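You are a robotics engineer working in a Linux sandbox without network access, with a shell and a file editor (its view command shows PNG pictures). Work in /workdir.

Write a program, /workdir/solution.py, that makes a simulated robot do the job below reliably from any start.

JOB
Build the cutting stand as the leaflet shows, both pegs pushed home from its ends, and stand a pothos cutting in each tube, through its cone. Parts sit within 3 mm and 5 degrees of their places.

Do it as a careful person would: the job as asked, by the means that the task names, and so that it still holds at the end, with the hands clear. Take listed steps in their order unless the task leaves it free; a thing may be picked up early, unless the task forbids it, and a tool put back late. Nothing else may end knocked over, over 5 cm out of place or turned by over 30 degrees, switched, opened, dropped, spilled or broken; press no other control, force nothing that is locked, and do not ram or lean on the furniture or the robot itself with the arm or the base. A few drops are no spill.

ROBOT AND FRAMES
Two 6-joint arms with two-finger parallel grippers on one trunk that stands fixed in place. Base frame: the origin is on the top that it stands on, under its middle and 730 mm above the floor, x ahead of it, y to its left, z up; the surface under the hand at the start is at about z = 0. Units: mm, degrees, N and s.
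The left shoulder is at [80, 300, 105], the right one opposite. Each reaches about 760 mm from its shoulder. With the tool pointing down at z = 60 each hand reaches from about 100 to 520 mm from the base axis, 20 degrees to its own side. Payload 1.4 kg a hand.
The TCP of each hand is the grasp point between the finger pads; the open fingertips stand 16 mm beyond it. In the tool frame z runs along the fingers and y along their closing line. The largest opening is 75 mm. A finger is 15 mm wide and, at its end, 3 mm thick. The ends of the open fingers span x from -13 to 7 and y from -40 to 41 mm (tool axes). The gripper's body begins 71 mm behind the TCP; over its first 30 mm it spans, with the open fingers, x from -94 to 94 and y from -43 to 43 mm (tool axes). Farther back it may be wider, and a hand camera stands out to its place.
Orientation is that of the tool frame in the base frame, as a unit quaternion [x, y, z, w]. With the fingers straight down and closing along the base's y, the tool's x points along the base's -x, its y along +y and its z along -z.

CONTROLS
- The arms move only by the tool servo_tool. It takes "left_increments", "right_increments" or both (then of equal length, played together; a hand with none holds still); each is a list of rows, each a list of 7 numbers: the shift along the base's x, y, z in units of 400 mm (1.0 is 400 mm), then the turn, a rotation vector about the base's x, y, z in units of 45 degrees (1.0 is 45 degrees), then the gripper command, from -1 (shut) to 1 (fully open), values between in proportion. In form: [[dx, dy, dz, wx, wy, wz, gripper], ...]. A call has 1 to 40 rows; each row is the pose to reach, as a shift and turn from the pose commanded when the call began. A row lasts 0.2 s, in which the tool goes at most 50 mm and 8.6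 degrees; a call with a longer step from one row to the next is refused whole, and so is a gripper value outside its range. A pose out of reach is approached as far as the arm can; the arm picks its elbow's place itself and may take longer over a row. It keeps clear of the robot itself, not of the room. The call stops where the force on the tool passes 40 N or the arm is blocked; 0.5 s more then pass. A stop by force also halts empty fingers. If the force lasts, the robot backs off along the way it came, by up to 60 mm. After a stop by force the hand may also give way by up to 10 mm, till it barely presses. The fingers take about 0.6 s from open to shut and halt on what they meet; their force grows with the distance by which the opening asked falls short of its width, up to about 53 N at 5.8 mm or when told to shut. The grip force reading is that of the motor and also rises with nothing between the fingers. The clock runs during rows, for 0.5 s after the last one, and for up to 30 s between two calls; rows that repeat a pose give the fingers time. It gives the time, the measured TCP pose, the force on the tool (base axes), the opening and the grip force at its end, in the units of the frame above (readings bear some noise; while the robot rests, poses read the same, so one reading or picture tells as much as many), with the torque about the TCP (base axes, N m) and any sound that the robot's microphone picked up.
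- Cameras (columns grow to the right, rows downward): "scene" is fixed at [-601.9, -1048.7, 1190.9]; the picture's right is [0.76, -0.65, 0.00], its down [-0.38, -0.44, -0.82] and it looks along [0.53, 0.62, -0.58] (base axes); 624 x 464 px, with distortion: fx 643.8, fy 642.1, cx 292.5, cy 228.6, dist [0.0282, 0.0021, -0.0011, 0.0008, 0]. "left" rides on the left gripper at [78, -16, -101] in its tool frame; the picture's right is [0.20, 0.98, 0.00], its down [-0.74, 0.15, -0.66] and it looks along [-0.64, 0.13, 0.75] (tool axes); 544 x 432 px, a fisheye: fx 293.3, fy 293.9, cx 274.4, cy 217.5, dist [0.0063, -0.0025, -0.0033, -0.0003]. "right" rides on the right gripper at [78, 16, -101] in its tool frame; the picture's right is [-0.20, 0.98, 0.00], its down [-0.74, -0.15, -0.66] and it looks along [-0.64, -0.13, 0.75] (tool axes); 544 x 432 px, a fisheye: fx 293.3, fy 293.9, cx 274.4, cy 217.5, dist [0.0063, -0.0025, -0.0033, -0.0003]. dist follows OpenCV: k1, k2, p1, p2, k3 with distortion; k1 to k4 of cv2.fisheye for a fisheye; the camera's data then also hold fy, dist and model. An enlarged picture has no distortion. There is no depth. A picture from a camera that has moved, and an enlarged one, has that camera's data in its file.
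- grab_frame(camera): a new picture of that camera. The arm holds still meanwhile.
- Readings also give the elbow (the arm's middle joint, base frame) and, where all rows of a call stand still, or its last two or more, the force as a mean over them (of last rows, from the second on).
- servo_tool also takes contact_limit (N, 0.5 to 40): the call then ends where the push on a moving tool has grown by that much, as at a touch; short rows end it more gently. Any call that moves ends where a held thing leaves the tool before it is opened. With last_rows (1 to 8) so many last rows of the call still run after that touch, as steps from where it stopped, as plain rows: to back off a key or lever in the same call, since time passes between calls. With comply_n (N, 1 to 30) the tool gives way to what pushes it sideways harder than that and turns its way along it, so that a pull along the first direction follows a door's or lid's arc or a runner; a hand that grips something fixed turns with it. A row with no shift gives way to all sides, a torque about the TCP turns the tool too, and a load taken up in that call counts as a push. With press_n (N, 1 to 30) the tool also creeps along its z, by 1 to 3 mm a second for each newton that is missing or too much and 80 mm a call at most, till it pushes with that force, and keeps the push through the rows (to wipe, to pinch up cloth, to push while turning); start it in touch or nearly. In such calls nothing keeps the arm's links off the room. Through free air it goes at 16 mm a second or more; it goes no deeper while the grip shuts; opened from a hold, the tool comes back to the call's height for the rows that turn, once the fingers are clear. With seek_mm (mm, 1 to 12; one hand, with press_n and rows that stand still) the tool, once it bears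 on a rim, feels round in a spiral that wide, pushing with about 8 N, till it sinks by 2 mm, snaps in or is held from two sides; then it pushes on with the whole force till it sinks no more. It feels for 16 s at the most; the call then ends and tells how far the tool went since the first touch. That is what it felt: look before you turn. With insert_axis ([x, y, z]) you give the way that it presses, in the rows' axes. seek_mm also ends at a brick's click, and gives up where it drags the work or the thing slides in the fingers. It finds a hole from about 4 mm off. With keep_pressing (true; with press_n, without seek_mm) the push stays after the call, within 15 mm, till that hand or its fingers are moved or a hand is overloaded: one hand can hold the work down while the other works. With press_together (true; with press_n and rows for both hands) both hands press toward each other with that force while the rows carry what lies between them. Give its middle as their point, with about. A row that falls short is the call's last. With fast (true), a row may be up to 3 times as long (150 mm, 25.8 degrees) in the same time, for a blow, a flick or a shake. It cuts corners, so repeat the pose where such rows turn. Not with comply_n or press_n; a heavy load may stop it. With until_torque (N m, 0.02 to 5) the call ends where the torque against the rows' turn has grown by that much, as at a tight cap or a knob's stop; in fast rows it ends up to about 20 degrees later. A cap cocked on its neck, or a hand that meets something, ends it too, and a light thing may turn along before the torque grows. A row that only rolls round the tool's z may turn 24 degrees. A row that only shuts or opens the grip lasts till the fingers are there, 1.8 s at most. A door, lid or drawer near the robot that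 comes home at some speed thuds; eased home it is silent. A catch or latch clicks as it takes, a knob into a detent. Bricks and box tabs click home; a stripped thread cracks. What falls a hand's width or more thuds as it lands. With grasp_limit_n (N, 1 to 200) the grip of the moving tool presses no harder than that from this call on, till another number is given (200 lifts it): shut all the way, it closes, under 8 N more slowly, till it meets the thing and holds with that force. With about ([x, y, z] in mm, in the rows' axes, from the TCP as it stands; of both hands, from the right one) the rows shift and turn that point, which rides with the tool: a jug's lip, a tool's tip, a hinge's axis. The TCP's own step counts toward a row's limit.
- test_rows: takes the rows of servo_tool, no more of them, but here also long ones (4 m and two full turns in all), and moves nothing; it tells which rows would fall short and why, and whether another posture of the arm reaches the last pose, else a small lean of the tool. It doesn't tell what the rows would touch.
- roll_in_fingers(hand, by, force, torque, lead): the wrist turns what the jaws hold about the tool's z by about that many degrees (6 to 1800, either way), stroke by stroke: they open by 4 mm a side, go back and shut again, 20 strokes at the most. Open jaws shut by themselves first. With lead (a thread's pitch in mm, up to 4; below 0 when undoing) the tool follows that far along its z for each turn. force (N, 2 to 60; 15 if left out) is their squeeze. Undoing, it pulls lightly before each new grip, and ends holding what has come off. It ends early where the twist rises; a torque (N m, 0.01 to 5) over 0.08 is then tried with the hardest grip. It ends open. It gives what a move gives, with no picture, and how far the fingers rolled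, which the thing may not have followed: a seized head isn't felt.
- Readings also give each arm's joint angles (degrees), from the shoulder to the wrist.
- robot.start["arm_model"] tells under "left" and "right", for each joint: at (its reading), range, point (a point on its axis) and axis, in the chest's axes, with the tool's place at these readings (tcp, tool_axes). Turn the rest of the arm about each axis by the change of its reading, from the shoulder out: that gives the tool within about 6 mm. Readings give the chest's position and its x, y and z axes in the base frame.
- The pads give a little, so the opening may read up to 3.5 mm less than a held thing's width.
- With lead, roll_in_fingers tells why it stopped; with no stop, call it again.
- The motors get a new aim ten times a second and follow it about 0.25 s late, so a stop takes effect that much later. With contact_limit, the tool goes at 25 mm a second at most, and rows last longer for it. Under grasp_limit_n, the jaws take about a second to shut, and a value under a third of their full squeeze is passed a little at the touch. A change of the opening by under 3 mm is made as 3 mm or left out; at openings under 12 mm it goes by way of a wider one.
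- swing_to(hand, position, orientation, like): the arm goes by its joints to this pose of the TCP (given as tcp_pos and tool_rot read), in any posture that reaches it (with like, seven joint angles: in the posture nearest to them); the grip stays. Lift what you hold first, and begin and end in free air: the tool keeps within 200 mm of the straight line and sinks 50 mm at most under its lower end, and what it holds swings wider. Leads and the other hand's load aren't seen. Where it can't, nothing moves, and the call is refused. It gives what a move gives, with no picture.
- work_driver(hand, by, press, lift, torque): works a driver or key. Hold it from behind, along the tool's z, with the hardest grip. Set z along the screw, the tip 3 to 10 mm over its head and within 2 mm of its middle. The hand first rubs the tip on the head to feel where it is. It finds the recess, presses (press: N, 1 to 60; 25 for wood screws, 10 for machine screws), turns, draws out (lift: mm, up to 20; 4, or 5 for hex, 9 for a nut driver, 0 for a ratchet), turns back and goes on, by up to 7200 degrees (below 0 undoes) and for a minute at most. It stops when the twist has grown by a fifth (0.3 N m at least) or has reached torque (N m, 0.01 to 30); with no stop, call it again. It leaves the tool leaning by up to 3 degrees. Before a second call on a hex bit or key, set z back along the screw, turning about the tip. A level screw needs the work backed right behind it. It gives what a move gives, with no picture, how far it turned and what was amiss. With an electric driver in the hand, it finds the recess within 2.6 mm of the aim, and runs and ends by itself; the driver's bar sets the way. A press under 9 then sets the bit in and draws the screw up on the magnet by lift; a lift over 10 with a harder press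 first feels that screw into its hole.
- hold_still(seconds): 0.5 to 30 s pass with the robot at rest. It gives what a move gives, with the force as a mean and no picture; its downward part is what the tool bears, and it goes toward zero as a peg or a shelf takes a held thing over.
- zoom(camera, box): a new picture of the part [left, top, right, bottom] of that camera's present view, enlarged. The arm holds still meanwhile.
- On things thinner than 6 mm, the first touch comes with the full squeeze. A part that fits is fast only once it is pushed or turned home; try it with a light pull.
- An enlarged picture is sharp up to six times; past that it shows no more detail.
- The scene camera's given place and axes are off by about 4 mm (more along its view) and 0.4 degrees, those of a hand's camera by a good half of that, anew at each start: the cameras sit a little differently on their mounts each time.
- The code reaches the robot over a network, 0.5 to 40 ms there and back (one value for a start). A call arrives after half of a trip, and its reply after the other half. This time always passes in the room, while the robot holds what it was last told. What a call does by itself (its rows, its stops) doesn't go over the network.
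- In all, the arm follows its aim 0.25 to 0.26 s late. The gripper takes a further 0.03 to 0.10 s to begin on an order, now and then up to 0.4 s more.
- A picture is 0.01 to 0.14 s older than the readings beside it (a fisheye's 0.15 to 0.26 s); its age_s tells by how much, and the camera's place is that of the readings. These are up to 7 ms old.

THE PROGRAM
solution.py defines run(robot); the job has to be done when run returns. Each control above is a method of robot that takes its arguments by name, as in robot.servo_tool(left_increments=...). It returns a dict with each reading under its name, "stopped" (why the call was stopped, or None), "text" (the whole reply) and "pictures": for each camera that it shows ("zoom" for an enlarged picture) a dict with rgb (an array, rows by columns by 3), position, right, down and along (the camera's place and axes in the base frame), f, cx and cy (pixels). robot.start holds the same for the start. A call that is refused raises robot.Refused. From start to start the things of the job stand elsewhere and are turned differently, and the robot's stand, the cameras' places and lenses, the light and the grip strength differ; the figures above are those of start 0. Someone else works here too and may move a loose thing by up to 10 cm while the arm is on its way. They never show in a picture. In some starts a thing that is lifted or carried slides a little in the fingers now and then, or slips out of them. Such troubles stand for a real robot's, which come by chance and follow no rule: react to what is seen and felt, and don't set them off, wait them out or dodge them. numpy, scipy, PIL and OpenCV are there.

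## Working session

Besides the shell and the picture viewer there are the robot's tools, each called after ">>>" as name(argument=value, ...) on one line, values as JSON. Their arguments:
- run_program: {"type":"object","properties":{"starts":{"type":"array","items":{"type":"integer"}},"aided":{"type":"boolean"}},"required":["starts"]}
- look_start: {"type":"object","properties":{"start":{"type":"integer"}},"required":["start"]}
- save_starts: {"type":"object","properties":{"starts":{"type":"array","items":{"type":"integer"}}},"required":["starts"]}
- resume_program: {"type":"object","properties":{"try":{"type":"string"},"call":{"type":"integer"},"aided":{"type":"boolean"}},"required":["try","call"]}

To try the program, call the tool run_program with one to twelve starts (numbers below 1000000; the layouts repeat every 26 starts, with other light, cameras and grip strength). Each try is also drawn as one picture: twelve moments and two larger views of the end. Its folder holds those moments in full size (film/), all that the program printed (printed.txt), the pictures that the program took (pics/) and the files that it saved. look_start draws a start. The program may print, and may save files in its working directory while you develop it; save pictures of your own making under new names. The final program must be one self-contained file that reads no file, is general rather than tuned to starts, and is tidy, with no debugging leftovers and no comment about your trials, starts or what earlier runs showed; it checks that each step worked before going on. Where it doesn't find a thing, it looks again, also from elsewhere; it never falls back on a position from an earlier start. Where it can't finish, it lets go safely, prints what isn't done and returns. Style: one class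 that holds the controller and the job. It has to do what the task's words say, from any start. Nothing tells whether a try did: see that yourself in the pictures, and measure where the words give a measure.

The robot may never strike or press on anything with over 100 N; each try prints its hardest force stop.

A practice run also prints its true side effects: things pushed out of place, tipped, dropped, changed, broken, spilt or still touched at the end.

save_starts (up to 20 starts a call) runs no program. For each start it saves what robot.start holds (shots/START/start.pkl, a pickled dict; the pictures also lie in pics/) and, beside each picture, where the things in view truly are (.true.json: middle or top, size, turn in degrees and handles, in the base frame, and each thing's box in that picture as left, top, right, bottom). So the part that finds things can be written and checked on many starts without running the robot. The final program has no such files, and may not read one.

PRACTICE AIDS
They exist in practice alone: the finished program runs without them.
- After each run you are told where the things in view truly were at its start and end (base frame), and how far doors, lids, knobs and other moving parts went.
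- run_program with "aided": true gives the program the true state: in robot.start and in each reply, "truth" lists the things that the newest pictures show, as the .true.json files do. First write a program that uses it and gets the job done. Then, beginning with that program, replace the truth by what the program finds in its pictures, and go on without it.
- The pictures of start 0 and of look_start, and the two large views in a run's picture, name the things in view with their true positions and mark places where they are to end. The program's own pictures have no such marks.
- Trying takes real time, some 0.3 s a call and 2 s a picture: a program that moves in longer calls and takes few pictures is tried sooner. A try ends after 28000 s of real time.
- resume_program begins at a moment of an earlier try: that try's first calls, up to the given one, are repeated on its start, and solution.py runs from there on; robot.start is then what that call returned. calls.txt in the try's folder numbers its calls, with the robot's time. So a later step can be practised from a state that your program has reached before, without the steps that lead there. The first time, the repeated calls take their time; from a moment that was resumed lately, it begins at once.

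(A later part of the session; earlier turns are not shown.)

```bash
cd /workdir; sed -n 520,900p core.py
```

```text
def pixels(view, X):
    return X[..., :2] / np.maximum(X[..., 2:], 1e-2) * view.f + view.centre


def sample(image, uv):
    u = uv.reshape(len(uv), -1, 2).astype(np.float32)
    out = cv2.remap(image, u, None, cv2.INTER_LINEAR, borderMode=cv2.BORDER_REPLICATE)
    return out.reshape(uv.shape[:-1] + image.shape[2:])


def shows(view, points, blockers):
    uv = pixels(view, apply(inverse(view.C), points))
    return (uv > 0).all(1) & (uv < view.size).all(1) & ~hidden(view.C[:3, 3], points, view.blockers + blockers)


def outline(form, eye):
    """A shape's edges with the sides of its round walls, for an eye in the shape's frame."""
    out = [form.edges]
    for W, (z0, r0, z1, r1) in form.walls:
        x, y, z = apply(inverse(W), eye)
        cosine = (r0 + (r1 - r0) * (z - z0) / (z1 - z0)) / max(np.hypot(x, y), 1e-6)
        if abs(cosine) < 0.95:
            for a in np.arctan2(y, x) + np.arccos(cosine) * np.array([-1, 1]):
                out.append(moved_edges(line((r0 * np.cos(a), r0 * np.sin(a), z0), (r1 * np.cos(a), r1 * np.sin(a), z1)), W))
    return np.vstack(out)


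def visible_edges(view, form, T, blockers=(), gap=5):
    """Points on the visible edges, their pixels and normals, and how a move of the shape shifts them."""
    M = inverse(view.C) @ T
    edges = outline(form, inverse(M)[:3, 3])
    X = apply(M, edges[:, :3])
    uv = pixels(view, X)
    tangent = pixels(view, X + 0.1 * edges[:, 3:] @ M[:3, :3].T) - uv
    inside = (X[:, 2] > 15) & (uv > 4).all(1) & (uv < view.size - 5).all(1)
    count = np.floor(np.cumsum(7 * norm(tangent) * inside) / gap)
    i = np.flatnonzero(inside & (np.diff(count, prepend=-1) > 0))
    i = i[~hidden(view.C[:3, 3], apply(T, edges[i, :3]), moved(form.opaque, T, -0.2) + list(blockers) + view.blockers)]
    points, X, normal = edges[i, :3], X[i], unit(tangent[i])[:, ::-1] * (1, -1)
    slope = view.f / X[:, 2:] * np.c_[normal, -(normal * X[:, :2]).sum(1) / X[:, 2]] @ M[:3, :3]
    return points, uv[i], normal, np.c_[slope, np.radians(np.cross(points, slope))]


def nearest_edges(view, uv, normal, reach):
    """How far along each normal the picture has an edge, and how clear it is."""
    steps = np.arange(-reach - 2, reach + 3)
    along = normal[:, ::-1] * (1, -1)
    colour = sample(view.image, uv[:, None, None] + steps[:, None, None] * normal[:, None, None]
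                    + np.array([-2, 0, 2])[:, None] * along[:, None, None]).mean(2) / 64
    slope = (colour[:, 2:] - colour[:, :-2]) / 2
    strength = np.sqrt(slope.mean(2) ** 2 + 2 * (slope[..., 0] - slope[..., 2]) ** 2) / (colour.mean((1, 2))[:, None] + 12)
    a, b, c = strength[:, :-2], strength[:, 1:-1], strength[:, 2:]
    steps = steps[2:-2]
    merit = np.where((b >= a) & (b > c) & (b > 0.012), np.minimum(b, 0.06) ** 0.5 * np.exp(-(steps / (0.8 * reach)) ** 2), 0)
    best = np.arange(len(uv)), merit.argmax(1)
    a, b, c = a[best], b[best], c[best]
    return steps[best[1]] + 0.5 * (a - c) / np.minimum(a - 2 * b + c, -1e-9), np.where(merit[best] > 0, np.minimum(b / 0.03, 1), 0)


def fit(views, form, T, expected, spread, blockers=(), reaches=(9, 6, 4, 3, 2, 2)):
    """Moves a shape from T until its edges lie on those of the pictures; spread holds it near the expected pose."""
    result = Record(T=T, share=0.0, count=0, information=np.zeros((6, 6)))
    for reach in reaches:
        rows = []
        for view in views:
            _, uv, normal, J = visible_edges(view, form, T, blockers)
            if len(uv):
                rows.append(np.c_[J, np.transpose(nearest_edges(view, uv, normal, reach))])
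        if not rows:
            return result
        rows = np.vstack(rows)
        J, offset, clear = rows[:, :6], rows[:, 6], rows[:, 7]
        strayed, step = untwist(inverse(expected) @ T), np.zeros(6)
        prior = np.diag(max(1, len(rows) / len(views) / 12) / np.array(spread, float) ** 2)
        for scale in (0.6, 0.36, 0.24, 0.18):
            weight = clear / (1 + ((offset - J @ step) / max(scale * reach, 0.4)) ** 2) ** 2
            information = J.T @ (J * weight[:, None])
            step = np.linalg.solve(information + prior, J.T @ (weight * offset) - prior @ strayed)
        T = T @ twist(step)
    good = (abs(offset - J @ step) < 1) & (clear > 0)
    return Record(T=T, share=good.mean(), count=int(good.sum()), information=information)


def edge_maps(view, tolerance):
    """For each of eight directions, how well an edge of that direction shows near each pixel."""
    light, warmth, _ = cv2.split(cv2.GaussianBlur(tones(view), (0, 0), 0.7))
    channels = [light, 2 * warmth]
    slopes = [(cv2.Sobel(c, -1, 1, 0) / 8, cv2.Sobel(c, -1, 0, 1) / 8) for c in channels]
    size = 2 * int(tolerance / 2) + 1
    maps = []
    for a in np.arange(8) * np.pi / 8:
        c, s = float(np.cos(a)), float(np.sin(a))
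        m = cv2.magnitude(*[x * c + y * s for x, y in slopes]) - 1.5 * cv2.magnitude(*[y * c - x * s for x, y in slopes])
        m = cv2.GaussianBlur(cv2.dilate(np.clip((m - 0.005) / 0.03, 0, 1), np.ones((size, size))), (0, 0), tolerance / 2)
        maps.append(m - 0.7 * cv2.blur(m, (8 * size + 1, 8 * size + 1)))
    return np.array(maps)


def match(view, form, T, poses, tolerance, blockers=()):
    """How well the edges of a shape, as seen at T, suit the picture at each of the poses."""
    points, _, normal, _ = visible_edges(view, form, T, blockers)
    if not len(points):
        return np.zeros(len(poses))
    pick = slice(None, None, len(points) // 120 + 1)
    direction = np.round(np.arctan2(normal[pick, 1], normal[pick, 0]) / np.pi * 8).astype(int) % 8
    uv = np.round(pixels(view, apply(inverse(view.C) @ poses, points[pick]))).astype(int)
    inside = (uv >= 0).all(2) & (uv < view.size).all(2)
    uv = np.clip(uv, 0, view.size - 1)
    return (edge_maps(view, tolerance)[direction, uv[..., 1], uv[..., 0]] * inside).mean(1)


def best_fit(views, form, expected, poses, scores, spread, blockers=()):
    """Fits a shape from the expected pose and from the best few others, one of which has to suit clearly better to be taken."""
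    best, scores = fit(views, form, expected, expected, spread, blockers), scores.copy()
    marks, bar = corners(form.solids)[::3], best.share + 0.06
    scores[norm(apply(poses, marks) - apply(best.T, marks)).max(1) < 2] = -9
    for _ in range(3):
        if best.share > 0.85:
            break
        T = poses[scores.argmax()]
        found = fit(views, form, T, T @ twist(untwist(inverse(T) @ expected).clip(np.negative(spread), spread)), spread, blockers)
        if found.share > bar:
            best, bar = found, found.share
        scores[norm(apply(poses, marks) - apply(T, marks)).max(1) < 4] = -9
    return best


def locate(views, form, T, doubt, spread, blockers=()):
    """Finds a shape that may be shifted and turned on its level by about doubt mm."""
    reach, step = norm(corners(form.solids)[:, :2]).max(), max(doubt / 7, 0.5)
    turns = span(min(np.degrees(doubt / reach), 12), np.degrees(1.5 * step / reach)) if len(form.yaws) > 1 else (0,)
    poses = T @ flat(*grid(span(doubt, step), span(doubt, step), turns).T)
    scores = sum((match(v, form, T, poses, max(3, step * v.f / norm(v.C[:3, 3] - T[:3, 3])), blockers) for v in views), np.zeros(len(poses)))
    return best_fit(views, form, T, poses, scores, spread, blockers)


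def locate_along(views, form, T, way, blockers):
    """Finds a shape that is at T or may have stopped short of it by up to the way."""
    poses = shift(*np.outer(way, np.linspace(0, 1, int(norm(way) / 1.5) + 2))) @ T
    return best_fit(views, form, T, poses, sum(match(v, form, T, poses, 4, blockers) for v in views), SEATED, blockers)


def locate_held(view, form, tool, grip, doubt, blockers):
    """Finds a shape that may have slid and turned between the fingers by about doubt mm; gives its pose in the tool frame."""
    held, step = joined([(form, grip)]), doubt / 7
    x, z, angle = grid(span(doubt, step), span(doubt, step), span(doubt, step * 1.4)).T
    poses = tool @ shift(x, 0, z) @ turn('y', angle)
    found = best_fit([view], held, tool, poses, match(view, held, tool, poses, max(3, step * view.f / 150), blockers), SLIDING, blockers)
    found.T = inverse(tool) @ found.T @ grip
    return found


# ---------------------------------------------------------------- maps
# A map shows a level plane from above, put together from many views; rows run along x, columns along y.

TABLE = (np.array([0, -960]), np.array([800, 880]))
CELL = 2.0


def onto_plane(view, image, z, region):
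    scale = image.shape[1] / view.size[0]
    centre = (view.centre + 0.5) * scale - 0.5
    M = inverse(view.C) @ shift(*region[0], z)
    H = np.array([[view.f * scale, 0, centre[0]], [0, view.f * scale, centre[1]], [0, 0, 1]]) @ (M[:3, [1, 0, 3]] * (CELL, CELL, 1))
    size = ((region[1] - region[0]) / CELL).astype(int)
    return cv2.warpPerspective(image, H, (size[1], size[0]), flags=cv2.INTER_LINEAR | cv2.WARP_INVERSE_MAP)


def coarse_rays(view):
    """The lines of sight through every eighth pixel, and the shape of their picture."""
    rows, columns = view.size[::-1] // 8
    uv = (grid(np.arange(rows), np.arange(columns))[:, ::-1] + 0.5) * view.size[0] / columns
    return unit(np.c_[(uv - view.centre) / view.f, np.ones(len(uv))] @ view.C[:3, :3].T), (rows, columns)


def trust(view, z, blockers):
    """A small picture of how well each part of a view shows the plane."""
    eye, (rays, size) = view.C[:3, 3], coarse_rays(view)
    steep = np.maximum(-rays[:, 2], 1e-3)
    length = (eye[2] - z) / steep
    weight = steep / (1 + (length / view.f / 1.2) ** 3) * (steep > 0.2) * ~hidden(eye, eye + rays * length[:, None], view.blockers + blockers)
    return cv2.erode(weight.reshape(size).astype(np.float32), np.ones((3, 3)), borderType=cv2.BORDER_CONSTANT, borderValue=0)


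def overhead(views, z, region, blockers):
    """The mean tones on a plane, its edges as vectors of twice their angle, and how well it was seen."""
    total, weights = 0, 1e-4
    for view in views:
        weight = onto_plane(view, trust(view, z, blockers), z, region)
        tone = onto_plane(view, tones(view), z, region)
        gx, gy = (cv2.Sobel(tone[..., :2], -1, *order) / 8 for order in ((0, 1), (1, 0)))
        xx, yy, xy = (product[..., 0] + product[..., 1] for product in (gx * gx, gy * gy, gx * gy))
        power = xx + yy + 0.025 ** 2
        total = total + weight[..., None] * cv2.merge([*cv2.split(tone), (xx - yy) / power, 2 * xy / power])
        weights = weights + weight
    total /= weights[..., None]
    total[weights < 2e-3, :3] = np.median(total[weights >= 2e-3, :3], 0) if (weights >= 2e-3).any() else 0
    return total


def from_above(form, rest):
    """A shape that has fallen over, reduced to its outline at half its height."""
    solids, offsets = moved(form.solids, rest), span(120, 1)
    level = apply(rest, form.edges[:, :3])[:, 2].max() / 2
    inside = np.min([distance(s, grid(offsets, offsets, (level,))) for s in solids], 0).reshape(len(offsets), -1) < 0.5
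    contour = max(cv2.findContours(inside.T.astype(np.uint8), cv2.RETR_EXTERNAL, cv2.CHAIN_APPROX_NONE)[0], key=len)
    points = cv2.approxPolyDP(contour, 1.2, True)[:, 0] + offsets[0]
    return shape([loop([(*p, level) for p in points], 0)], solids, level=level, tint=form.tint, yaws=np.arange(0, 360, 8))


def spot(views, form, region, count, blockers, base=0.0):
    """The likeliest poses of a shape that stands at the height base, each with its score."""
    chart = overhead(views, base + form.level, region, blockers)
    reach = norm(corners(form.solids)[:, :2]).max()
    step = CELL * (2 if reach > 60 else 1)
    chart = cv2.resize(chart, None, fx=CELL / step, fy=CELL / step, interpolation=cv2.INTER_AREA)
    offsets = span(reach + 14, step)
    cells = grid(offsets, offsets, (form.level - 1,))
    rim = form.edges[(abs(form.edges[:, 2] - form.level) < 1.5) & (abs(form.edges[:, 5]) < 0.1)]
    scores, yaws = np.zeros(chart.shape[:2], np.float32), np.zeros(chart.shape[:2])
    for yaw in form.yaws:
        index = np.round((apply(turn('z', yaw), rim[:, :3])[:, :2] - offsets[0]) / step).astype(int)
        kernel = np.zeros((len(offsets),) * 2, complex)
        np.add.at(kernel, tuple(index.T), -np.exp(2j * np.radians(yaw)) * (rim[:, 3] + 1j * rim[:, 4]) ** 2 / len(rim))
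        score = cv2.filter2D(chart[..., 3], -1, kernel.real) + cv2.filter2D(chart[..., 4], -1, kernel.imag)
        if form.tint:
            depth = np.min([distance(s, cells) for s in moved(form.solids, turn('z', yaw))], 0).reshape(kernel.shape)
            inner, outer = depth < 0, (depth > 3) & (depth < 14)
            contrast = cv2.filter2D(chart[..., :3] @ np.float32(form.tint), -1, inner / inner.sum() - outer / outer.sum())
            score = (score + 0.1) * np.clip(contrast / np.dot(form.tint, form.tint), 0, 1.2)
        yaws[score > scores] = yaw
        scores = np.maximum(scores, score)
    places = grid(*[np.arange(n) for n in scores.shape]) * step + region[0] + (step - CELL) / 2
    scores, found = scores.ravel(), []
    for _ in range(count):
        i = scores.argmax()
        found.append((flat(*places[i], yaws.flat[i]) @ shift(z=base), scores[i]))
        scores[norm(places - places[i]) < min(1.5 * reach, 50)] = 0
    return found


# ---------------------------------------------------------------- cuttings

# Marks on a cutting that look green, with their weights; those below zero lie just beside it.
CUTTING_MARKS = np.vstack([
    grid((0,), (0,), np.linspace(2, STEM, 16), (1,)), [(0, 8, 171, 1), (0, 0, -5, -1), (0, 0, -10, -0.5), (0, -3, 174, -0.5)],
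    np.c_[apply(LEAF, grid((-14, 0, 14), (0,), (8, 17, 26, 35))), np.full(12, 0.5)],
    np.c_[apply(LEAF, [(0, 0, 52)]), 1]])


def green_maps(views, blockers, printed):
    """For each view, how green its pixels are and how far they see. Printed things have green of their own."""
    out = []
    for view in views:
        eye, (rays, size) = view.C[:3, 3], coarse_rays(view)
        depth = 1000 * free_share(eye, eye + 1000 * rays, view.blockers + blockers)
        depth[hidden(eye, eye + 1000 * rays, printed) | (eye[2] + 1000 * rays[:, 2] > 0)] = 0
        depth = cv2.resize(cv2.erode(depth.reshape(size).astype(np.float32), np.ones((3, 3))), tuple(view.size), interpolation=cv2.INTER_NEAREST)
        out.append(cv2.merge([np.clip(10 * tones(view)[..., 2] - 0.4, 0, 1) * (depth > 0), depth]))
    return out


def softened(chart, blur, grow=3):
    return cv2.merge([cv2.GaussianBlur(cv2.dilate(chart[..., 0], np.ones((grow, grow))), (0, 0), blur), chart[..., 1]])


def greenness(views, maps, poses):
    """How well a cutting at each of the poses suits the views."""
    points, green, weight = apply(poses, CUTTING_MARKS[:, :3]), 0.1, 0.3
    for view, chart in zip(views, maps):
        X = apply(inverse(view.C), points)
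        found = cv2.remap(chart, pixels(view, X).astype(np.float32), None, cv2.INTER_LINEAR)
        seen = found[..., 1] > norm(X)
        green, weight = green + found[..., 0] * seen, weight + seen
    return green / weight @ CUTTING_MARKS[:, 3] / CUTTING_MARKS[:, 3].clip(0).sum()


def fit_cutting(views, maps, T, pivot, spread, rng, lying=False):
    """Shifts a cutting and turns it about a pivot, by about the spread, to where it suits the views best."""
    doubt = max(spread[:3])
    mean, scatter, cutting = np.zeros(6), np.diag(np.array(spread, float)) ** 2, inverse(pivot) @ T
    for blur in (doubt, doubt / 2, 1.0):
        soft = [softened(m, blur * v.f / norm(v.C[:3, 3] - T[:3, 3]), 1) for v, m in zip(views, maps)]
        for _ in range(7):
            steps = rng.multivariate_normal(mean, scatter, 300)
            poses = pivot @ twist(steps) @ cutting
            lowest = apply(poses, CUTTING_OUTLINE)[..., 2].min(1)
            scores = greenness(views, soft, poses) - 0.002 * norm(steps / spread) ** 2 * (not lying)
            best = steps[np.argsort(scores + lying * (0.01 * lowest.clip(max=0) - 0.001 * lowest.clip(0, 25)))[-30:]]
            mean, scatter = best.mean(0), 0.4 * scatter + 0.8 * np.cov(best.T)
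    T = pivot @ twist(mean) @ cutting
    return T, greenness(views, [softened(m, 0.3) for m in maps], T[None])[0]


def fit_lying_cutting(views, maps, T, doubt, rng):
    T, score = fit_cutting(views, maps, T, T @ shift(z=STEM / 2), doubt * np.array([1, 1, 1, 0.6, 0.6, 3]), rng, True)
    return shift(z=max(2.7 - apply(T, CUTTING_OUTLINE[:2])[:, 2].min(), 0)) @ T, score


def fit_standing_cutting(views, maps, seat, rng):
    """Finds a cutting that leans in its cone, or has stopped short on its way in."""
    n, neck = 6000, shift(z=92)
    lean = twist(np.c_[rng.normal(0, 3, (n, 2)), rng.exponential(60, n) * (rng.random(n) < 0.3), rng.normal(0, 5, (n, 2)), np.zeros(n)])
    poses = seat @ neck @ lean @ turn('z', rng.uniform(0, 360, n)) @ inverse(neck)
    order = np.argsort(-greenness(views, [softened(m, 5) for m in maps], poses))[:3]
    return max((fit_cutting(views, maps, T, T @ neck, np.array([3, 3, 6, 3, 3, 15]), rng) for T in poses[order]), key=lambda result: result[1])


def stem_guesses(view, chart):
    """Poses for a cutting along each thin green line of a view."""
    size = int(11 * view.f / (1.3 * view.C[2, 3])) | 1
    mask = (chart[..., 0] > 0.5).astype(np.uint8)
    leaves = cv2.dilate(cv2.morphologyEx(mask, cv2.MORPH_OPEN, np.ones((size, size))), np.ones((size, size)))
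    lines = cv2.HoughLinesP(mask & ~leaves, 1, np.pi / 360, 4 * size, minLineLength=5 * size, maxLineGap=2 * size)
    kept, heights = [], grid((3, 12, 25, 45, 60, 80, 100), (3, 12, 24, 40, 55))
    for ends in sorted([] if lines is None else lines.reshape(-1, 2, 2), key=lambda e: -norm(e[1] - e[0])):
        if all(abs(np.linalg.det([unit(k[1] - k[0]), ends.mean(0) - k[0]])) > size for k in kept):
            kept.append(ends)
    out = []
    for ends in kept + [k[::-1] for k in kept]:
        rays = np.c_[(ends - view.centre) / view.f, (1, 1)] @ view.C[:3, :3].T
        points = view.C[:3, 3] + rays * ((heights - view.C[2, 3]) / rays[:, 2])[..., None]
        way = unit(points[:, 1] - points[:, 0])
        along = turn('z', np.degrees(np.arctan2(way[:, 1], way[:, 0]))) @ turn('y', np.degrees(np.arccos(way[:, 2])))
        poses = np.vstack([shift(*points[:, 0].T) @ along, shift(*points[:, 1].T) @ along @ shift(z=-STEM)])
        poses = (poses[:, None] @ turn('z', np.arange(0, 360, 30))).reshape(-1, 4, 4)
        out.append(poses[apply(poses, CUTTING_OUTLINE)[..., 2].min(1) > -12])
    return out


def spot_cuttings(views, maps, region, count, rng):
    """The likeliest poses of lying cuttings, each with its score."""
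    soft = [softened(m, 2) for m in maps]
    guesses = [poses[greenness(views, soft, poses).argmax()] for v, m in zip(views, maps) for poses in stem_guesses(v, m)]
    guesses = np.array([T for T in guesses if ((T[:2, 3] > region[0] - 80) & (T[:2, 3] < region[1] + 80)).all()])
    found = []
    for _ in range(count if len(guesses) else 0):
        order = np.argsort(-greenness(views, soft, guesses))[:3]
        found.append(max((fit_lying_cutting(views, maps, guesses[i], 4, rng) for i in order), key=lambda result: result[1]))
        for view, *charts in zip(views, maps, soft):
            erase_cutting(view, charts, found[-1][0])
    return found


def erase_cutting(view, charts, T):
    """Takes the green of a cutting that is accounted for out of a view's maps."""
    X = apply(inverse(view.C) @ T, CUTTING_OUTLINE)
    if (X[:, 2] > 30).all():
        uv, mask = pixels(view, X).astype(np.int32), np.zeros(view.size[::-1], np.uint8)
        cv2.fillPoly(mask, [uv[2:]], 1)
        cv2.polylines(mask, [uv], False, 1, int(11 * view.f / X[:, 2].mean()) + 1)
        for chart in charts:
            chart[..., 0] *= 1 - mask


class Builder:
    def __init__(self, robot):
        self.robot = robot
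        self.reply = robot.start
        self.rng = np.random.default_rng(0)
        self.lenses = robot.start['pictures']
        self.arms = {}
        for hand, side in SIDE.items():
            arm = self.arms[hand] = Record(
                nominal=shift(60, 300 * side), errors=ERROR_MEAN.copy(), spring=np.zeros(6), play=0.0,
                opening=FULL_OPENING, asked=FULL_OPENING, held=None, grip=None, move=None, read=None)
            arm.foot = arm.nominal
            arm.read = self.read_joints(hand)
            arm.mount = inverse(frames(arm.nominal, arm.read)[-1]) @ camera_pose(self.lenses[hand])
        self.scene_pose = camera_pose(self.lenses['scene'])
        self.things, self.serial, self.board = [], 0, None
        self.room, self.searching = POLE + moved(WALL, shift(x=705)), False

    # ------------------------------------------------------------ where the arms are

    def read_joints(self, hand):
        """The motors' angles, sharpened by the finer reading of the TCP."""
        q, side, foot = self.reply[hand + '_joint angles'], -SIDE[hand], self.arms[hand].nominal
        a = np.array([side * q[0], q[1], q[3], q[4], side * (q[5] - 90), side * q[6]])
        places = frames(foot, a + 0.01 * np.eye(7, 6, -1))[-1][:, :3, 3]
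```

```bash
cd /workdir; sed -n 900,1290p core.py
```

```text
        places = frames(foot, a + 0.01 * np.eye(7, 6, -1))[-1][:, :3, 3]
        J = (places[1:] - places[0]).T / 0.01
        return a + np.linalg.solve(J.T @ J + 2 * np.eye(6), J.T @ (self.reply[hand + '_tcp_pos'] - places[0]))

    def joints(self, hand):
        """The true angles of the links."""
        arm = self.arms[hand]
        return arm.read + joint_errors(arm.errors, arm.read, self.payload(hand)) + np.eye(6)[0] * arm.play * arm.errors[PLAY]

    def payload(self, hand):
        held = self.arms[hand].held
        return WEIGHTS.get(held.kind, 0.0) if held else 0.0

    def tool(self, hand, a=None):
        return frames(self.arms[hand].foot, self.joints(hand) if a is None else a)[-1]

    def camera(self, hand, a=None):
        arm = self.arms[hand]
        return self.tool(hand, a) @ arm.mount @ twist(arm.errors[MOUNT])

    def solve(self, hand, T):
        return joints_for(self.arms[hand].foot, T)

    def slack(self, hand, a):
        """Degrees left to the nearest joint limit or to the stretched arm; negative beyond reach."""
        a = a - self.arms[hand].errors[ZEROS]
        return np.nan_to_num(np.minimum(np.minimum(a - LOW, HIGH - a).min(-1), (a[..., 2] - 22) / 2), nan=-99)

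    def arm_solids(self, hand, camera=True, a=None, opening=None):
        links = frames(self.arms[hand].foot, self.joints(hand) if a is None else a)
        bodies = LINKS + [hand_solids(hand, opening or self.arms[hand].opening, camera)]
        return [s for body, T in zip(bodies, links) for s in moved(body, T)]

    # ------------------------------------------------------------ where the things are

    def add(self, kind, T, host=None):
        self.serial += 1
        self.things.append(Record(serial=self.serial, kind=kind, T=T, host=host, seat=None, views=None, lost=False, moves=0, mishaps=0))
        return self.things[-1]

    def put(self, thing, T):
        """Notes a new pose for a thing and for all that sits in it."""
        for other in self.things:
            if other.host is thing:
                other.T = T @ inverse(thing.T) @ other.T
        thing.T = T

    def solids(self, things):
        return [s for t in things for s in moved(SHAPES[t.kind].solids, t.T)]

    def known(self, *without):
        return [t for t in self.things if not t.lost and t not in without]

    def blockers(self, *without):
        return [s for t in self.known(*without) for s in moved(SHAPES[t.kind].opaque, t.T, -0.6)]

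    def other_arm(self, hand, parked_if_free):
        other = OTHER[hand]
        return self.arm_solids(other, a=parked(other) if parked_if_free and not self.arms[other].held else None)

    def obstacles(self, hand, without=(), other_parked=False):
        things = [t for t in self.things if t is not self.arms[hand].held and t not in without]
        unseen = LOW_THINGS * self.searching + TALL_THINGS * bool(self.missing('leaflet') or self.missing('carton'))
        return self.room + unseen + self.solids(things) + moved(self.other_arm(hand, other_parked), np.eye(4), 8)

    # ------------------------------------------------------------ keeping clear

    def clearance(self, hand, a, obstacles, opening=None, load=None, floor=0.0, far=40.0):
        """For each posture, the least gap between the arm with its load and the table, the obstacles or itself."""
        if len(a) > 300:
            return np.concatenate([self.clearance(hand, half, obstacles, opening, load, floor, far) for half in np.array_split(a, 2)])
        if not len(a):
            return np.zeros(0)
        arm = self.arms[hand]
        links = frames(arm.foot, a)
        tip = hand_balls(hand, arm.opening if opening is None else opening)
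        tip = tip if load is None else np.vstack([tip, load])
        bodies = LINK_BALLS[1:] + [tip]
        points = np.concatenate([apply(T, b[:, :3]) for T, b in zip(links[1:], bodies)], 1)
        radii = np.concatenate([b[:, 3] for b in bodies])
        gaps = np.minimum(points[..., 2] - radii - floor, far)
        for T, link in zip(links[:3], LINKS):
            local = apply(inverse(T) @ links[-1], tip[:, :3]).reshape(-1, 3)
            gap = np.min([distance(s, local) for s in link], 0).reshape(len(a), -1) - tip[:, 3] - 6
            gap[:, (tip[:, 2] < -90) & (tip[:, 0] < 0) & (link is LINKS[2])] = far
            gaps[:, -len(tip):] = np.minimum(gaps[:, -len(tip):], gap)
        gaps, points, radii = gaps.ravel(), points.reshape(-1, 3), np.tile(radii, len(a))
        x, y, z = np.ascontiguousarray(points.T)
        reach = radii + far
        for s in obstacles:
            (cx, cy, cz), (ex, ey, ez) = s.T[:3, 3], abs(s.T[:3, :3]) @ s.half
            i = np.flatnonzero(abs(y - cy) < ey + reach)
            i = i[(abs(z[i] - cz) < ez + reach[i]) & (abs(x[i] - cx) < ex + reach[i])]
            if len(i):
                gaps[i] = np.minimum(gaps[i], distance(s, points[i]) - radii[i])
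        return gaps.reshape(len(a), -1).min(1)

    def load(self, hand):
        arm = self.arms[hand]
        return balls(moved(SHAPES[arm.held.kind].solids, arm.grip), 9) if arm.held else None

    def travel_of(self, hand, a):
        """The length of each step of a chain of postures, at the part of the hand that goes farthest."""
        marks = apply(self.tool(hand, a), [(0, 0, 16), (90, 0, -105), (-95, 0, -170)])
        return norm(np.diff(marks, axis=0)).max(1)

    def between(self, hand, a, b, step=14):
        length = self.travel_of(hand, np.linspace(a, b, 6)).sum()
        return np.linspace(a, b, int(length / step) + 2)

    def rising(self, hand, a, height):
        """Postures that take the TCP straight up, the hand leaning outward only as far as the joints ask."""
        T, out, lean = self.tool(hand, a), [a], 0.0
        sideways = turn('z', a[0])
        for z in np.arange(10, height + 9.9, 10):
            leans = lean + np.arange(0, 9)
            poses = shift(*T[:3, 3]) @ shift(z=z) @ sideways @ turn('y', -leans) @ inverse(sideways) @ shift(*-T[:3, 3]) @ T
            options = self.solve(hand, poses)
            fine = np.flatnonzero(self.slack(hand, options) >= min(5, self.slack(hand, a) - 0.5))
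            if not len(fine):
                break
            lean = leans[fine[0]]
            out.append(options[fine[0]])
        return np.array(out)

    def escaping(self, hand, a, obstacles, load):
        """Postures that take the hand, step by step, to where it has the most room, and then up."""
        out, steps = [a], shift(*10 * unit(grid((-1, 0, 1), (-1, 0, 1), (1, 0.1))).T)
        for _ in range(10):
            options = self.solve(hand, steps @ self.tool(hand, out[-1]))
            options = options[self.slack(hand, options) >= min(2, self.slack(hand, a))]
            gaps = self.clearance(hand, options, obstacles, load=load)
            if not len(options) or gaps.max() > 35:
                break
            out.append(options[gaps.argmax()])
        return np.array(out[:-1] + list(self.rising(hand, out[-1], 80)))

    def find_way(self, hand, goal):
        """A chain of postures to the goal, clear of everything known, and its gaps; None if there is no way."""
        start, obstacles, load = self.joints(hand), self.obstacles(hand), self.load(hand)
        ends = self.clearance(hand, np.array([start, goal]), obstacles, load=load)
        if ends[1] < -3:
            return None
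        ups = [self.rising(hand, a, 160) for a in (start, goal)]

        def drawn_in(a, share):
            return a + share * (np.array([a[0], -15, 68, 68, 0, a[5]]) - a)

        def routes():
            yield [start, goal]
            for i, j in ((0, 5), (5, 0), (5, 5), (10, 10), (16, 16)):
                yield [*ups[0][:i + 1:2], *ups[1][:j + 1:2][::-1]]
            for s, t in ((0.3, 0.3), (0.6, 0.6), (1, 0.4), (0.4, 1), (1, 1)):
                yield [start, drawn_in(start, s), drawn_in(goal, t), goal]
            outs = [self.escaping(hand, a, obstacles, load) for a in (start, goal)]
            yield from ([*first, *last[::-1]] for first in (ups[0][:9], outs[0]) for last in (ups[1][:9], outs[1]))
            for _ in range(50):
                first, last = (up[:self.rng.integers(1, 18):2] if self.rng.random() < 0.5 else out for up, out in zip(ups, outs))
                vias = [drawn_in(a, self.rng.uniform(0.1, 1)) + self.rng.normal(size=6) * (12, 10, 10, 15, 20, 30) for a in (first[-1], last[-1])]
                yield [*first, *np.clip(vias, LOW + (8, 8, 35, 8, 8, 8), HIGH - 8), *last[::-1]]

        for margin, slope in ((30, 0.25), (14, 0.06)):
            for route in routes():
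                a = np.vstack([start] + [self.between(hand, p, q)[1:] for p, q in zip(route, route[1:])])
                gone = np.r_[0, np.cumsum(self.travel_of(hand, a))]
                need = np.minimum(margin, np.minimum(ends[0] - 2 + slope * gone, ends[1] - 2 + slope * (gone[-1] - gone)))
                if (self.clearance(hand, a[1::4], obstacles, load=load) >= need[1::4]).all():
                    gaps = self.clearance(hand, a, obstacles, load=load)
                    if (gaps >= need).all():
                        return a[1:], gaps[1:]
        return None

    # ------------------------------------------------------------ moving

    def command(self, hand, aims, **options):
        """Sends aims, given as motor angles, one a row; arm.spring is how far the last aim leads the motors."""
        arm = self.arms[hand]
        chain = np.vstack([arm.read + arm.spring, np.clip(aims, LOW - 1, HIGH + 1)])
        poses = frames(arm.nominal, chain)[-1]
        steps = untwist(inverse(poses[:-1]) @ poses[1:])
        counts = np.maximum(norm(steps[:, :3]) / 47, norm(steps[:, 3:]) / 8.2).astype(int) + 1
        chain = np.vstack([np.linspace(a, b, n + 1)[1:] for a, b, n in zip(chain, chain[1:], counts)])
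        while len(chain):
            start, poses = frames(arm.nominal, arm.read + arm.spring)[-1], frames(arm.nominal, chain[:40])[-1]
            turns = untwist(poses @ inverse(start))[:, 3:]
            count = 1 + np.cumprod(norm(np.diff(turns, axis=0)) < 8.5).sum()
            rows = np.c_[(poses - start)[:, :3, 3] / 400, turns / 45, np.full(len(poses), 2 * arm.asked / FULL_OPENING - 1)]
            self.take_reply(self.robot.servo_tool(**{hand + '_increments': rows[:count].tolist()}, **options))
            stopped = self.reply['stopped']
            arm.spring, chain = np.zeros(6) if stopped else chain[count - 1] - arm.read, chain[count:]
            if arm.held and (arm.opening < 3 or 'left the tool' in (stopped or '')):
                self.lose(hand)
            if stopped:
                raise RuntimeError(f'the {hand} arm was stopped: {stopped}')

    def lose(self, hand):
        """Notes that a thing has left the hand, and where it is likely to have landed."""
        arm = self.arms[hand]
        thing, arm.held = arm.held, None
        below = [T for T in (arm.move.take.stations[0], arm.move.leave.stations[0] @ arm.move.turn) if norm((T - thing.T)[:2, 3]) < 20]
        thing.T, thing.lost = below[0] if below else shift(z=-corners(self.solids([thing]))[:, 2].min()) @ thing.T, True
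        thing.host = self.host_of(thing)
        self.set_fingers(hand, arm.move.part.opening)
        raise RuntimeError(f'the {thing.kind} slipped out of the {hand} hand')

    def take_reply(self, reply):
        self.reply = reply
        for hand, arm in self.arms.items():
            before, arm.read = arm.read, self.read_joints(hand)
            arm.spring = arm.spring + before - arm.read
            arm.play = np.clip(arm.play - (arm.read[0] - before[0]) / arm.errors[PLAY], -1, 1)
            arm.opening = reply[hand + '_grip_width']
            if arm.held:
                arm.held.T = self.tool(hand) @ arm.grip

    def motor_angles(self, hand, a):
        return a - joint_errors(self.arms[hand].errors, a, self.payload(hand))

    def follow(self, hand, postures, speed):
        """Goes through a chain of postures, easing in and out, with the aims ahead by the friction."""
        arm = self.arms[hand]
        postures = np.vstack([self.joints(hand), postures])
        turns = norm(untwist(inverse(self.tool(hand, postures[:-1])) @ self.tool(hand, postures[1:]))[:, 3:])
        clock = np.r_[0, np.cumsum(np.maximum(self.travel_of(hand, postures) / speed, turns / 26) + 1e-6)]
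        count = int(clock[-1] / 0.2) + 3
        pace = np.minimum(np.minimum(np.arange(1, count + 1), np.arange(count, 0, -1)), 3)
        times = np.r_[0, np.cumsum(pace)] / pace.sum() * clock[-1]
        a = self.motor_angles(hand, np.array([np.interp(times, clock, column) for column in postures.T]).T)
        lead, aims = np.clip(arm.spring, -FRICTION, FRICTION), []
        for last, now in zip(a, a[1:]):
            lead = np.clip(lead + 3 * (now - last), -0.8 * FRICTION, 0.8 * FRICTION)
            aims.append(now + lead)
        self.command(hand, np.array(aims))

    def go(self, hand, goal):
        """Goes to a posture, slowly where the way is narrow."""
        way = self.find_way(hand, goal)
        if way:
            self.follow(hand, way[0], np.clip(5 * way[1], 45, 190))
        return bool(way)

    def go_to(self, hand, T):
        if not (self.park(OTHER[hand]) and self.go(hand, self.reach(hand, T))):
            raise RuntimeError(f'the {hand} arm finds no free way')

    def reach(self, hand, poses):
        a = self.solve(hand, poses)
        if np.isnan(a).any():
            raise RuntimeError(f'the {hand} arm cannot reach that far')
        return a

    def glide(self, hand, T, speed=35):
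        """Takes the tool to a pose on the straight way."""
        here = self.tool(hand)
        step = untwist(inverse(here) @ T)
        shares = np.linspace(0, 1, int(max(norm(step[:3]) / 4, norm(step[3:]) / 2)) + 2)[1:, None]
        self.follow(hand, self.reach(hand, here @ twist(shares * step)), speed)

    def wiggle(self, hand, postures, strengths=GENTLE):
        """Goes through postures, one a row, with a shake that overcomes the friction of the joints and of a tight fit."""
        shake = (strengths * (-1) ** np.arange(len(strengths)))[:, None] * SHAKE
        self.command(hand, self.motor_angles(hand, postures) + shake)
        self.arms[hand].play = 0.0

    def pressing(self, hand, poses, point, force):
        """The postures to aim at, so that the tool stays at these poses while a point of it presses with a force."""
        a = self.reach(hand, poses)
        levers = np.stack([apply(self.tool(hand, a + d), point) - apply(poses, point) for d in 0.01 * np.eye(6)], -2) / np.radians(10)
        return a + GIVE * (levers * np.asarray(force)[..., None, :]).sum(-1)

    def settle(self, hand, T, tolerance=1.2, points=((0, 0, 0),), tries=3):
        """Shakes the joints free of their friction, in free air, until these points of the tool are where the pose puts them."""
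        arm = self.arms[hand]
        for _ in range(tries):
            self.wiggle(hand, self.reach(hand, T), FADING)
            arm.spring *= np.interp(abs(arm.spring), (0.2, 0.8), (0.65, 0.15))
            if norm(apply(self.tool(hand), points) - apply(T, points)).max() < tolerance:
                return True
        return False

    def set_fingers(self, hand, opening, **options):
        arm = self.arms[hand]
        arm.asked = opening
        self.command(hand, np.tile(arm.read + arm.spring, (4, 1)), **options)

    def park(self, hand):
        """Takes a free hand out of the way."""
        return bool(self.arms[hand].held) or abs(self.joints(hand) - parked(hand)).max() < 4 or self.go(hand, parked(hand))

    def begin_search(self):
        """Lifts both hands, as far as the way up is free, and from now on keeps them above anything that may stand on the table."""
        for hand in SIDE if not self.searching else ():
            a = self.rising(hand, self.joints(hand), 200 - self.tool(hand)[2, 3])
            gaps = self.clearance(hand, a, self.obstacles(hand, [t for t in self.things if t.lost]))
            a = a[1:np.cumprod(gaps >= min(gaps[0] - 2, 5)).sum()]
            if len(a):
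                self.follow(hand, a, 80)
        self.searching = True

    # ------------------------------------------------------------ looking

    def look(self, camera, points=None, pad=10, frame=None):
        """An enlarged picture that holds the points."""
        lens = self.lenses[camera]
        size = np.array(lens['rgb'].shape[1::-1])
        C = self.scene_pose if camera == 'scene' else self.camera(camera)
        if frame is None:
            uv = lens_pixels(lens, apply(inverse(C), points))
            low, high = np.clip(uv.min(0) - pad, 0, size - 60), np.clip(uv.max(0) + pad, 60, size)
            grow = np.maximum(130 - (high - low), 0) / 2
            frame = np.r_[np.maximum(low - grow, 0), np.minimum(high + grow, size)]
        reply = self.robot.zoom(camera=camera, box=[int(v) for v in frame])
        blockers = [s for hand in SIDE for s in moved(self.arm_solids(hand, hand != camera), np.eye(4), 1 if hand == camera else 5)]
        return make_view(reply['pictures']['zoom'], C, blockers + POLE)

    def in_sight(self, hand, a, points, blockers=(), frame=(15, 15, 529, 417)):
        """For each posture, which of the points the hand's camera would see."""
        arm = self.arms[hand]
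        tool, C = self.tool(hand, a), self.camera(hand, a)
        uv = lens_pixels(self.lenses[hand], apply(inverse(C), points))
        seen = (uv > frame[:2]).all(-1) & (uv < frame[2:]).all(-1)
        local = apply(inverse(tool), points).reshape(-1, 3)
        seen &= ~hidden(arm.mount[:3, 3], local, hand_solids(hand, arm.opening, False)).reshape(seen.shape)
        links = frames(arm.foot, a)
        for k in np.flatnonzero(seen.any(1)) if blockers else ():
            body = moved(LINKS[0], links[0][k]) + moved(LINKS[1][:1], links[1][k])
            seen[k, seen[k]] = ~hidden(C[k, :3, 3], points[seen[k]], body + blockers)
        return seen

    def tour(self, hand, postures):
        """Goes to each of the postures in turn, the nearest first, and rests there."""
        if postures:
            self.park(OTHER[hand])
        while postures:
            here = self.joints(hand)
            if self.go(hand, postures.pop(int(np.argmin([abs(a - here).max() for a in postures])))):
                self.take_reply(self.robot.hold_still(seconds=0.5))
                yield

    def scan(self, region, count, views):
        """So many more views that each spot of a region has been seen from above, and several times."""
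        spots = grid(np.arange(max(region[0][0], 60), min(region[1][0], 730), 45),
                     np.arange(max(region[0][1], -820), min(region[1][1], 830), 45), (0, 100))

        def quality(C):
            sight = spots - C[..., None, :3, 3]
            return np.clip(-1.4 * unit(sight)[..., 2] - 0.2, 0, 1) * np.clip(450 / norm(sight), 0, 1)

        blockers, options, worth = POLE + self.blockers(), [], []
        for hand in SIDE:
            a = self.rng.uniform((-110, -45, 40, 20, -80, -140), (110, 50, 150, 130, 80, 140), (4000, 6)).clip(LOW + 5, HIGH - 5)
            a = a[(self.tool(hand, a)[:, 2, 3] > 150) & (self.camera(hand, a)[:, 2, 2] < -0.5)][:700]
            a = a[self.clearance(hand, a, self.obstacles(hand, other_parked=True)) > 30]
            options += [(hand, posture) for posture in a]
            worth.append(self.in_sight(hand, a, spots, blockers, WIDE) * quality(self.camera(hand, a)))
        worth, chosen = np.vstack(worth), []
        seen = sum((shows(v, spots, blockers) * quality(v.C) for v in views), np.zeros(len(spots)))
        for _ in range(count):
            chosen.append((worth @ 0.15 ** seen).argmax())
            seen += worth[chosen[-1]]
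            worth[chosen[-1]] = 0
        return [self.look(hand, frame=WIDE) for hand in SIDE
                for _ in self.tour(hand, [options[i][1] for i in chosen if options[i][0] == hand])]

    def viewpoints(self, hand, points, count, blockers, steep):
        """Postures from which the hand's camera sees the points from close by and from different sides, and what the worst one costs."""
        arm, middle, n = self.arms[hand], points.mean(0), 12000
        uniform = self.rng.uniform
        eye = shift(*middle) @ turn('z', uniform(0, 360, n)) @ turn('y', uniform(0, 90, n)) @ shift(z=uniform(170, 430, n))
        C = eye @ turn('x', 180) @ turn('z', uniform(0, 360, n)) @ turn('x', uniform(-32, -5, n)) @ turn('y', uniform(-28, 28, n))
        a = self.solve(hand, C @ inverse(arm.mount @ twist(arm.errors[MOUNT])))
        sight = C[:, :3, 3] - middle
        cost = norm(sight) / 100 + abs(np.degrees(np.arcsin(unit(sight)[:, 2])) - steep) / 15 + abs(a - self.joints(hand)).max(1) / 100
        i = np.flatnonzero((self.slack(hand, a) > 4) & (self.tool(hand, a)[:, 2, 3] > 70 + 70 * self.searching))
        i = i[np.argsort(cost[i])[:1200]]
        i = i[self.clearance(hand, a[i], self.obstacles(hand, other_parked=True)) > 30][:300]
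        if len(i) < count:
            return list(a[i]), 99 - len(i)
        cost, chosen = cost[i] + 6 * (1 - self.in_sight(hand, a[i], points, blockers + POLE + self.other_arm(hand, True)).mean(1)), []
        for _ in range(count):
            worst = cost.min()
            chosen.append(i[cost.argmin()])
            cost = cost + 1.5 / (0.05 + norm(unit(sight[i]) - unit(sight[chosen[-1]]))) ** 1.5
        return list(a[chosen]), worst

    def close_views(self, points, count, blockers, steep=50):
        """Close views of the points, by the free hand that sees them best."""
        plans = {hand: self.viewpoints(hand, points, count, blockers, steep) for hand in SIDE if not self.arms[hand].held}
        hand = min(plans, key=lambda hand: plans[hand][1])
        views = [self.look(hand, points) for _ in self.tour(hand, plans[hand][0])]
        if not views:
```

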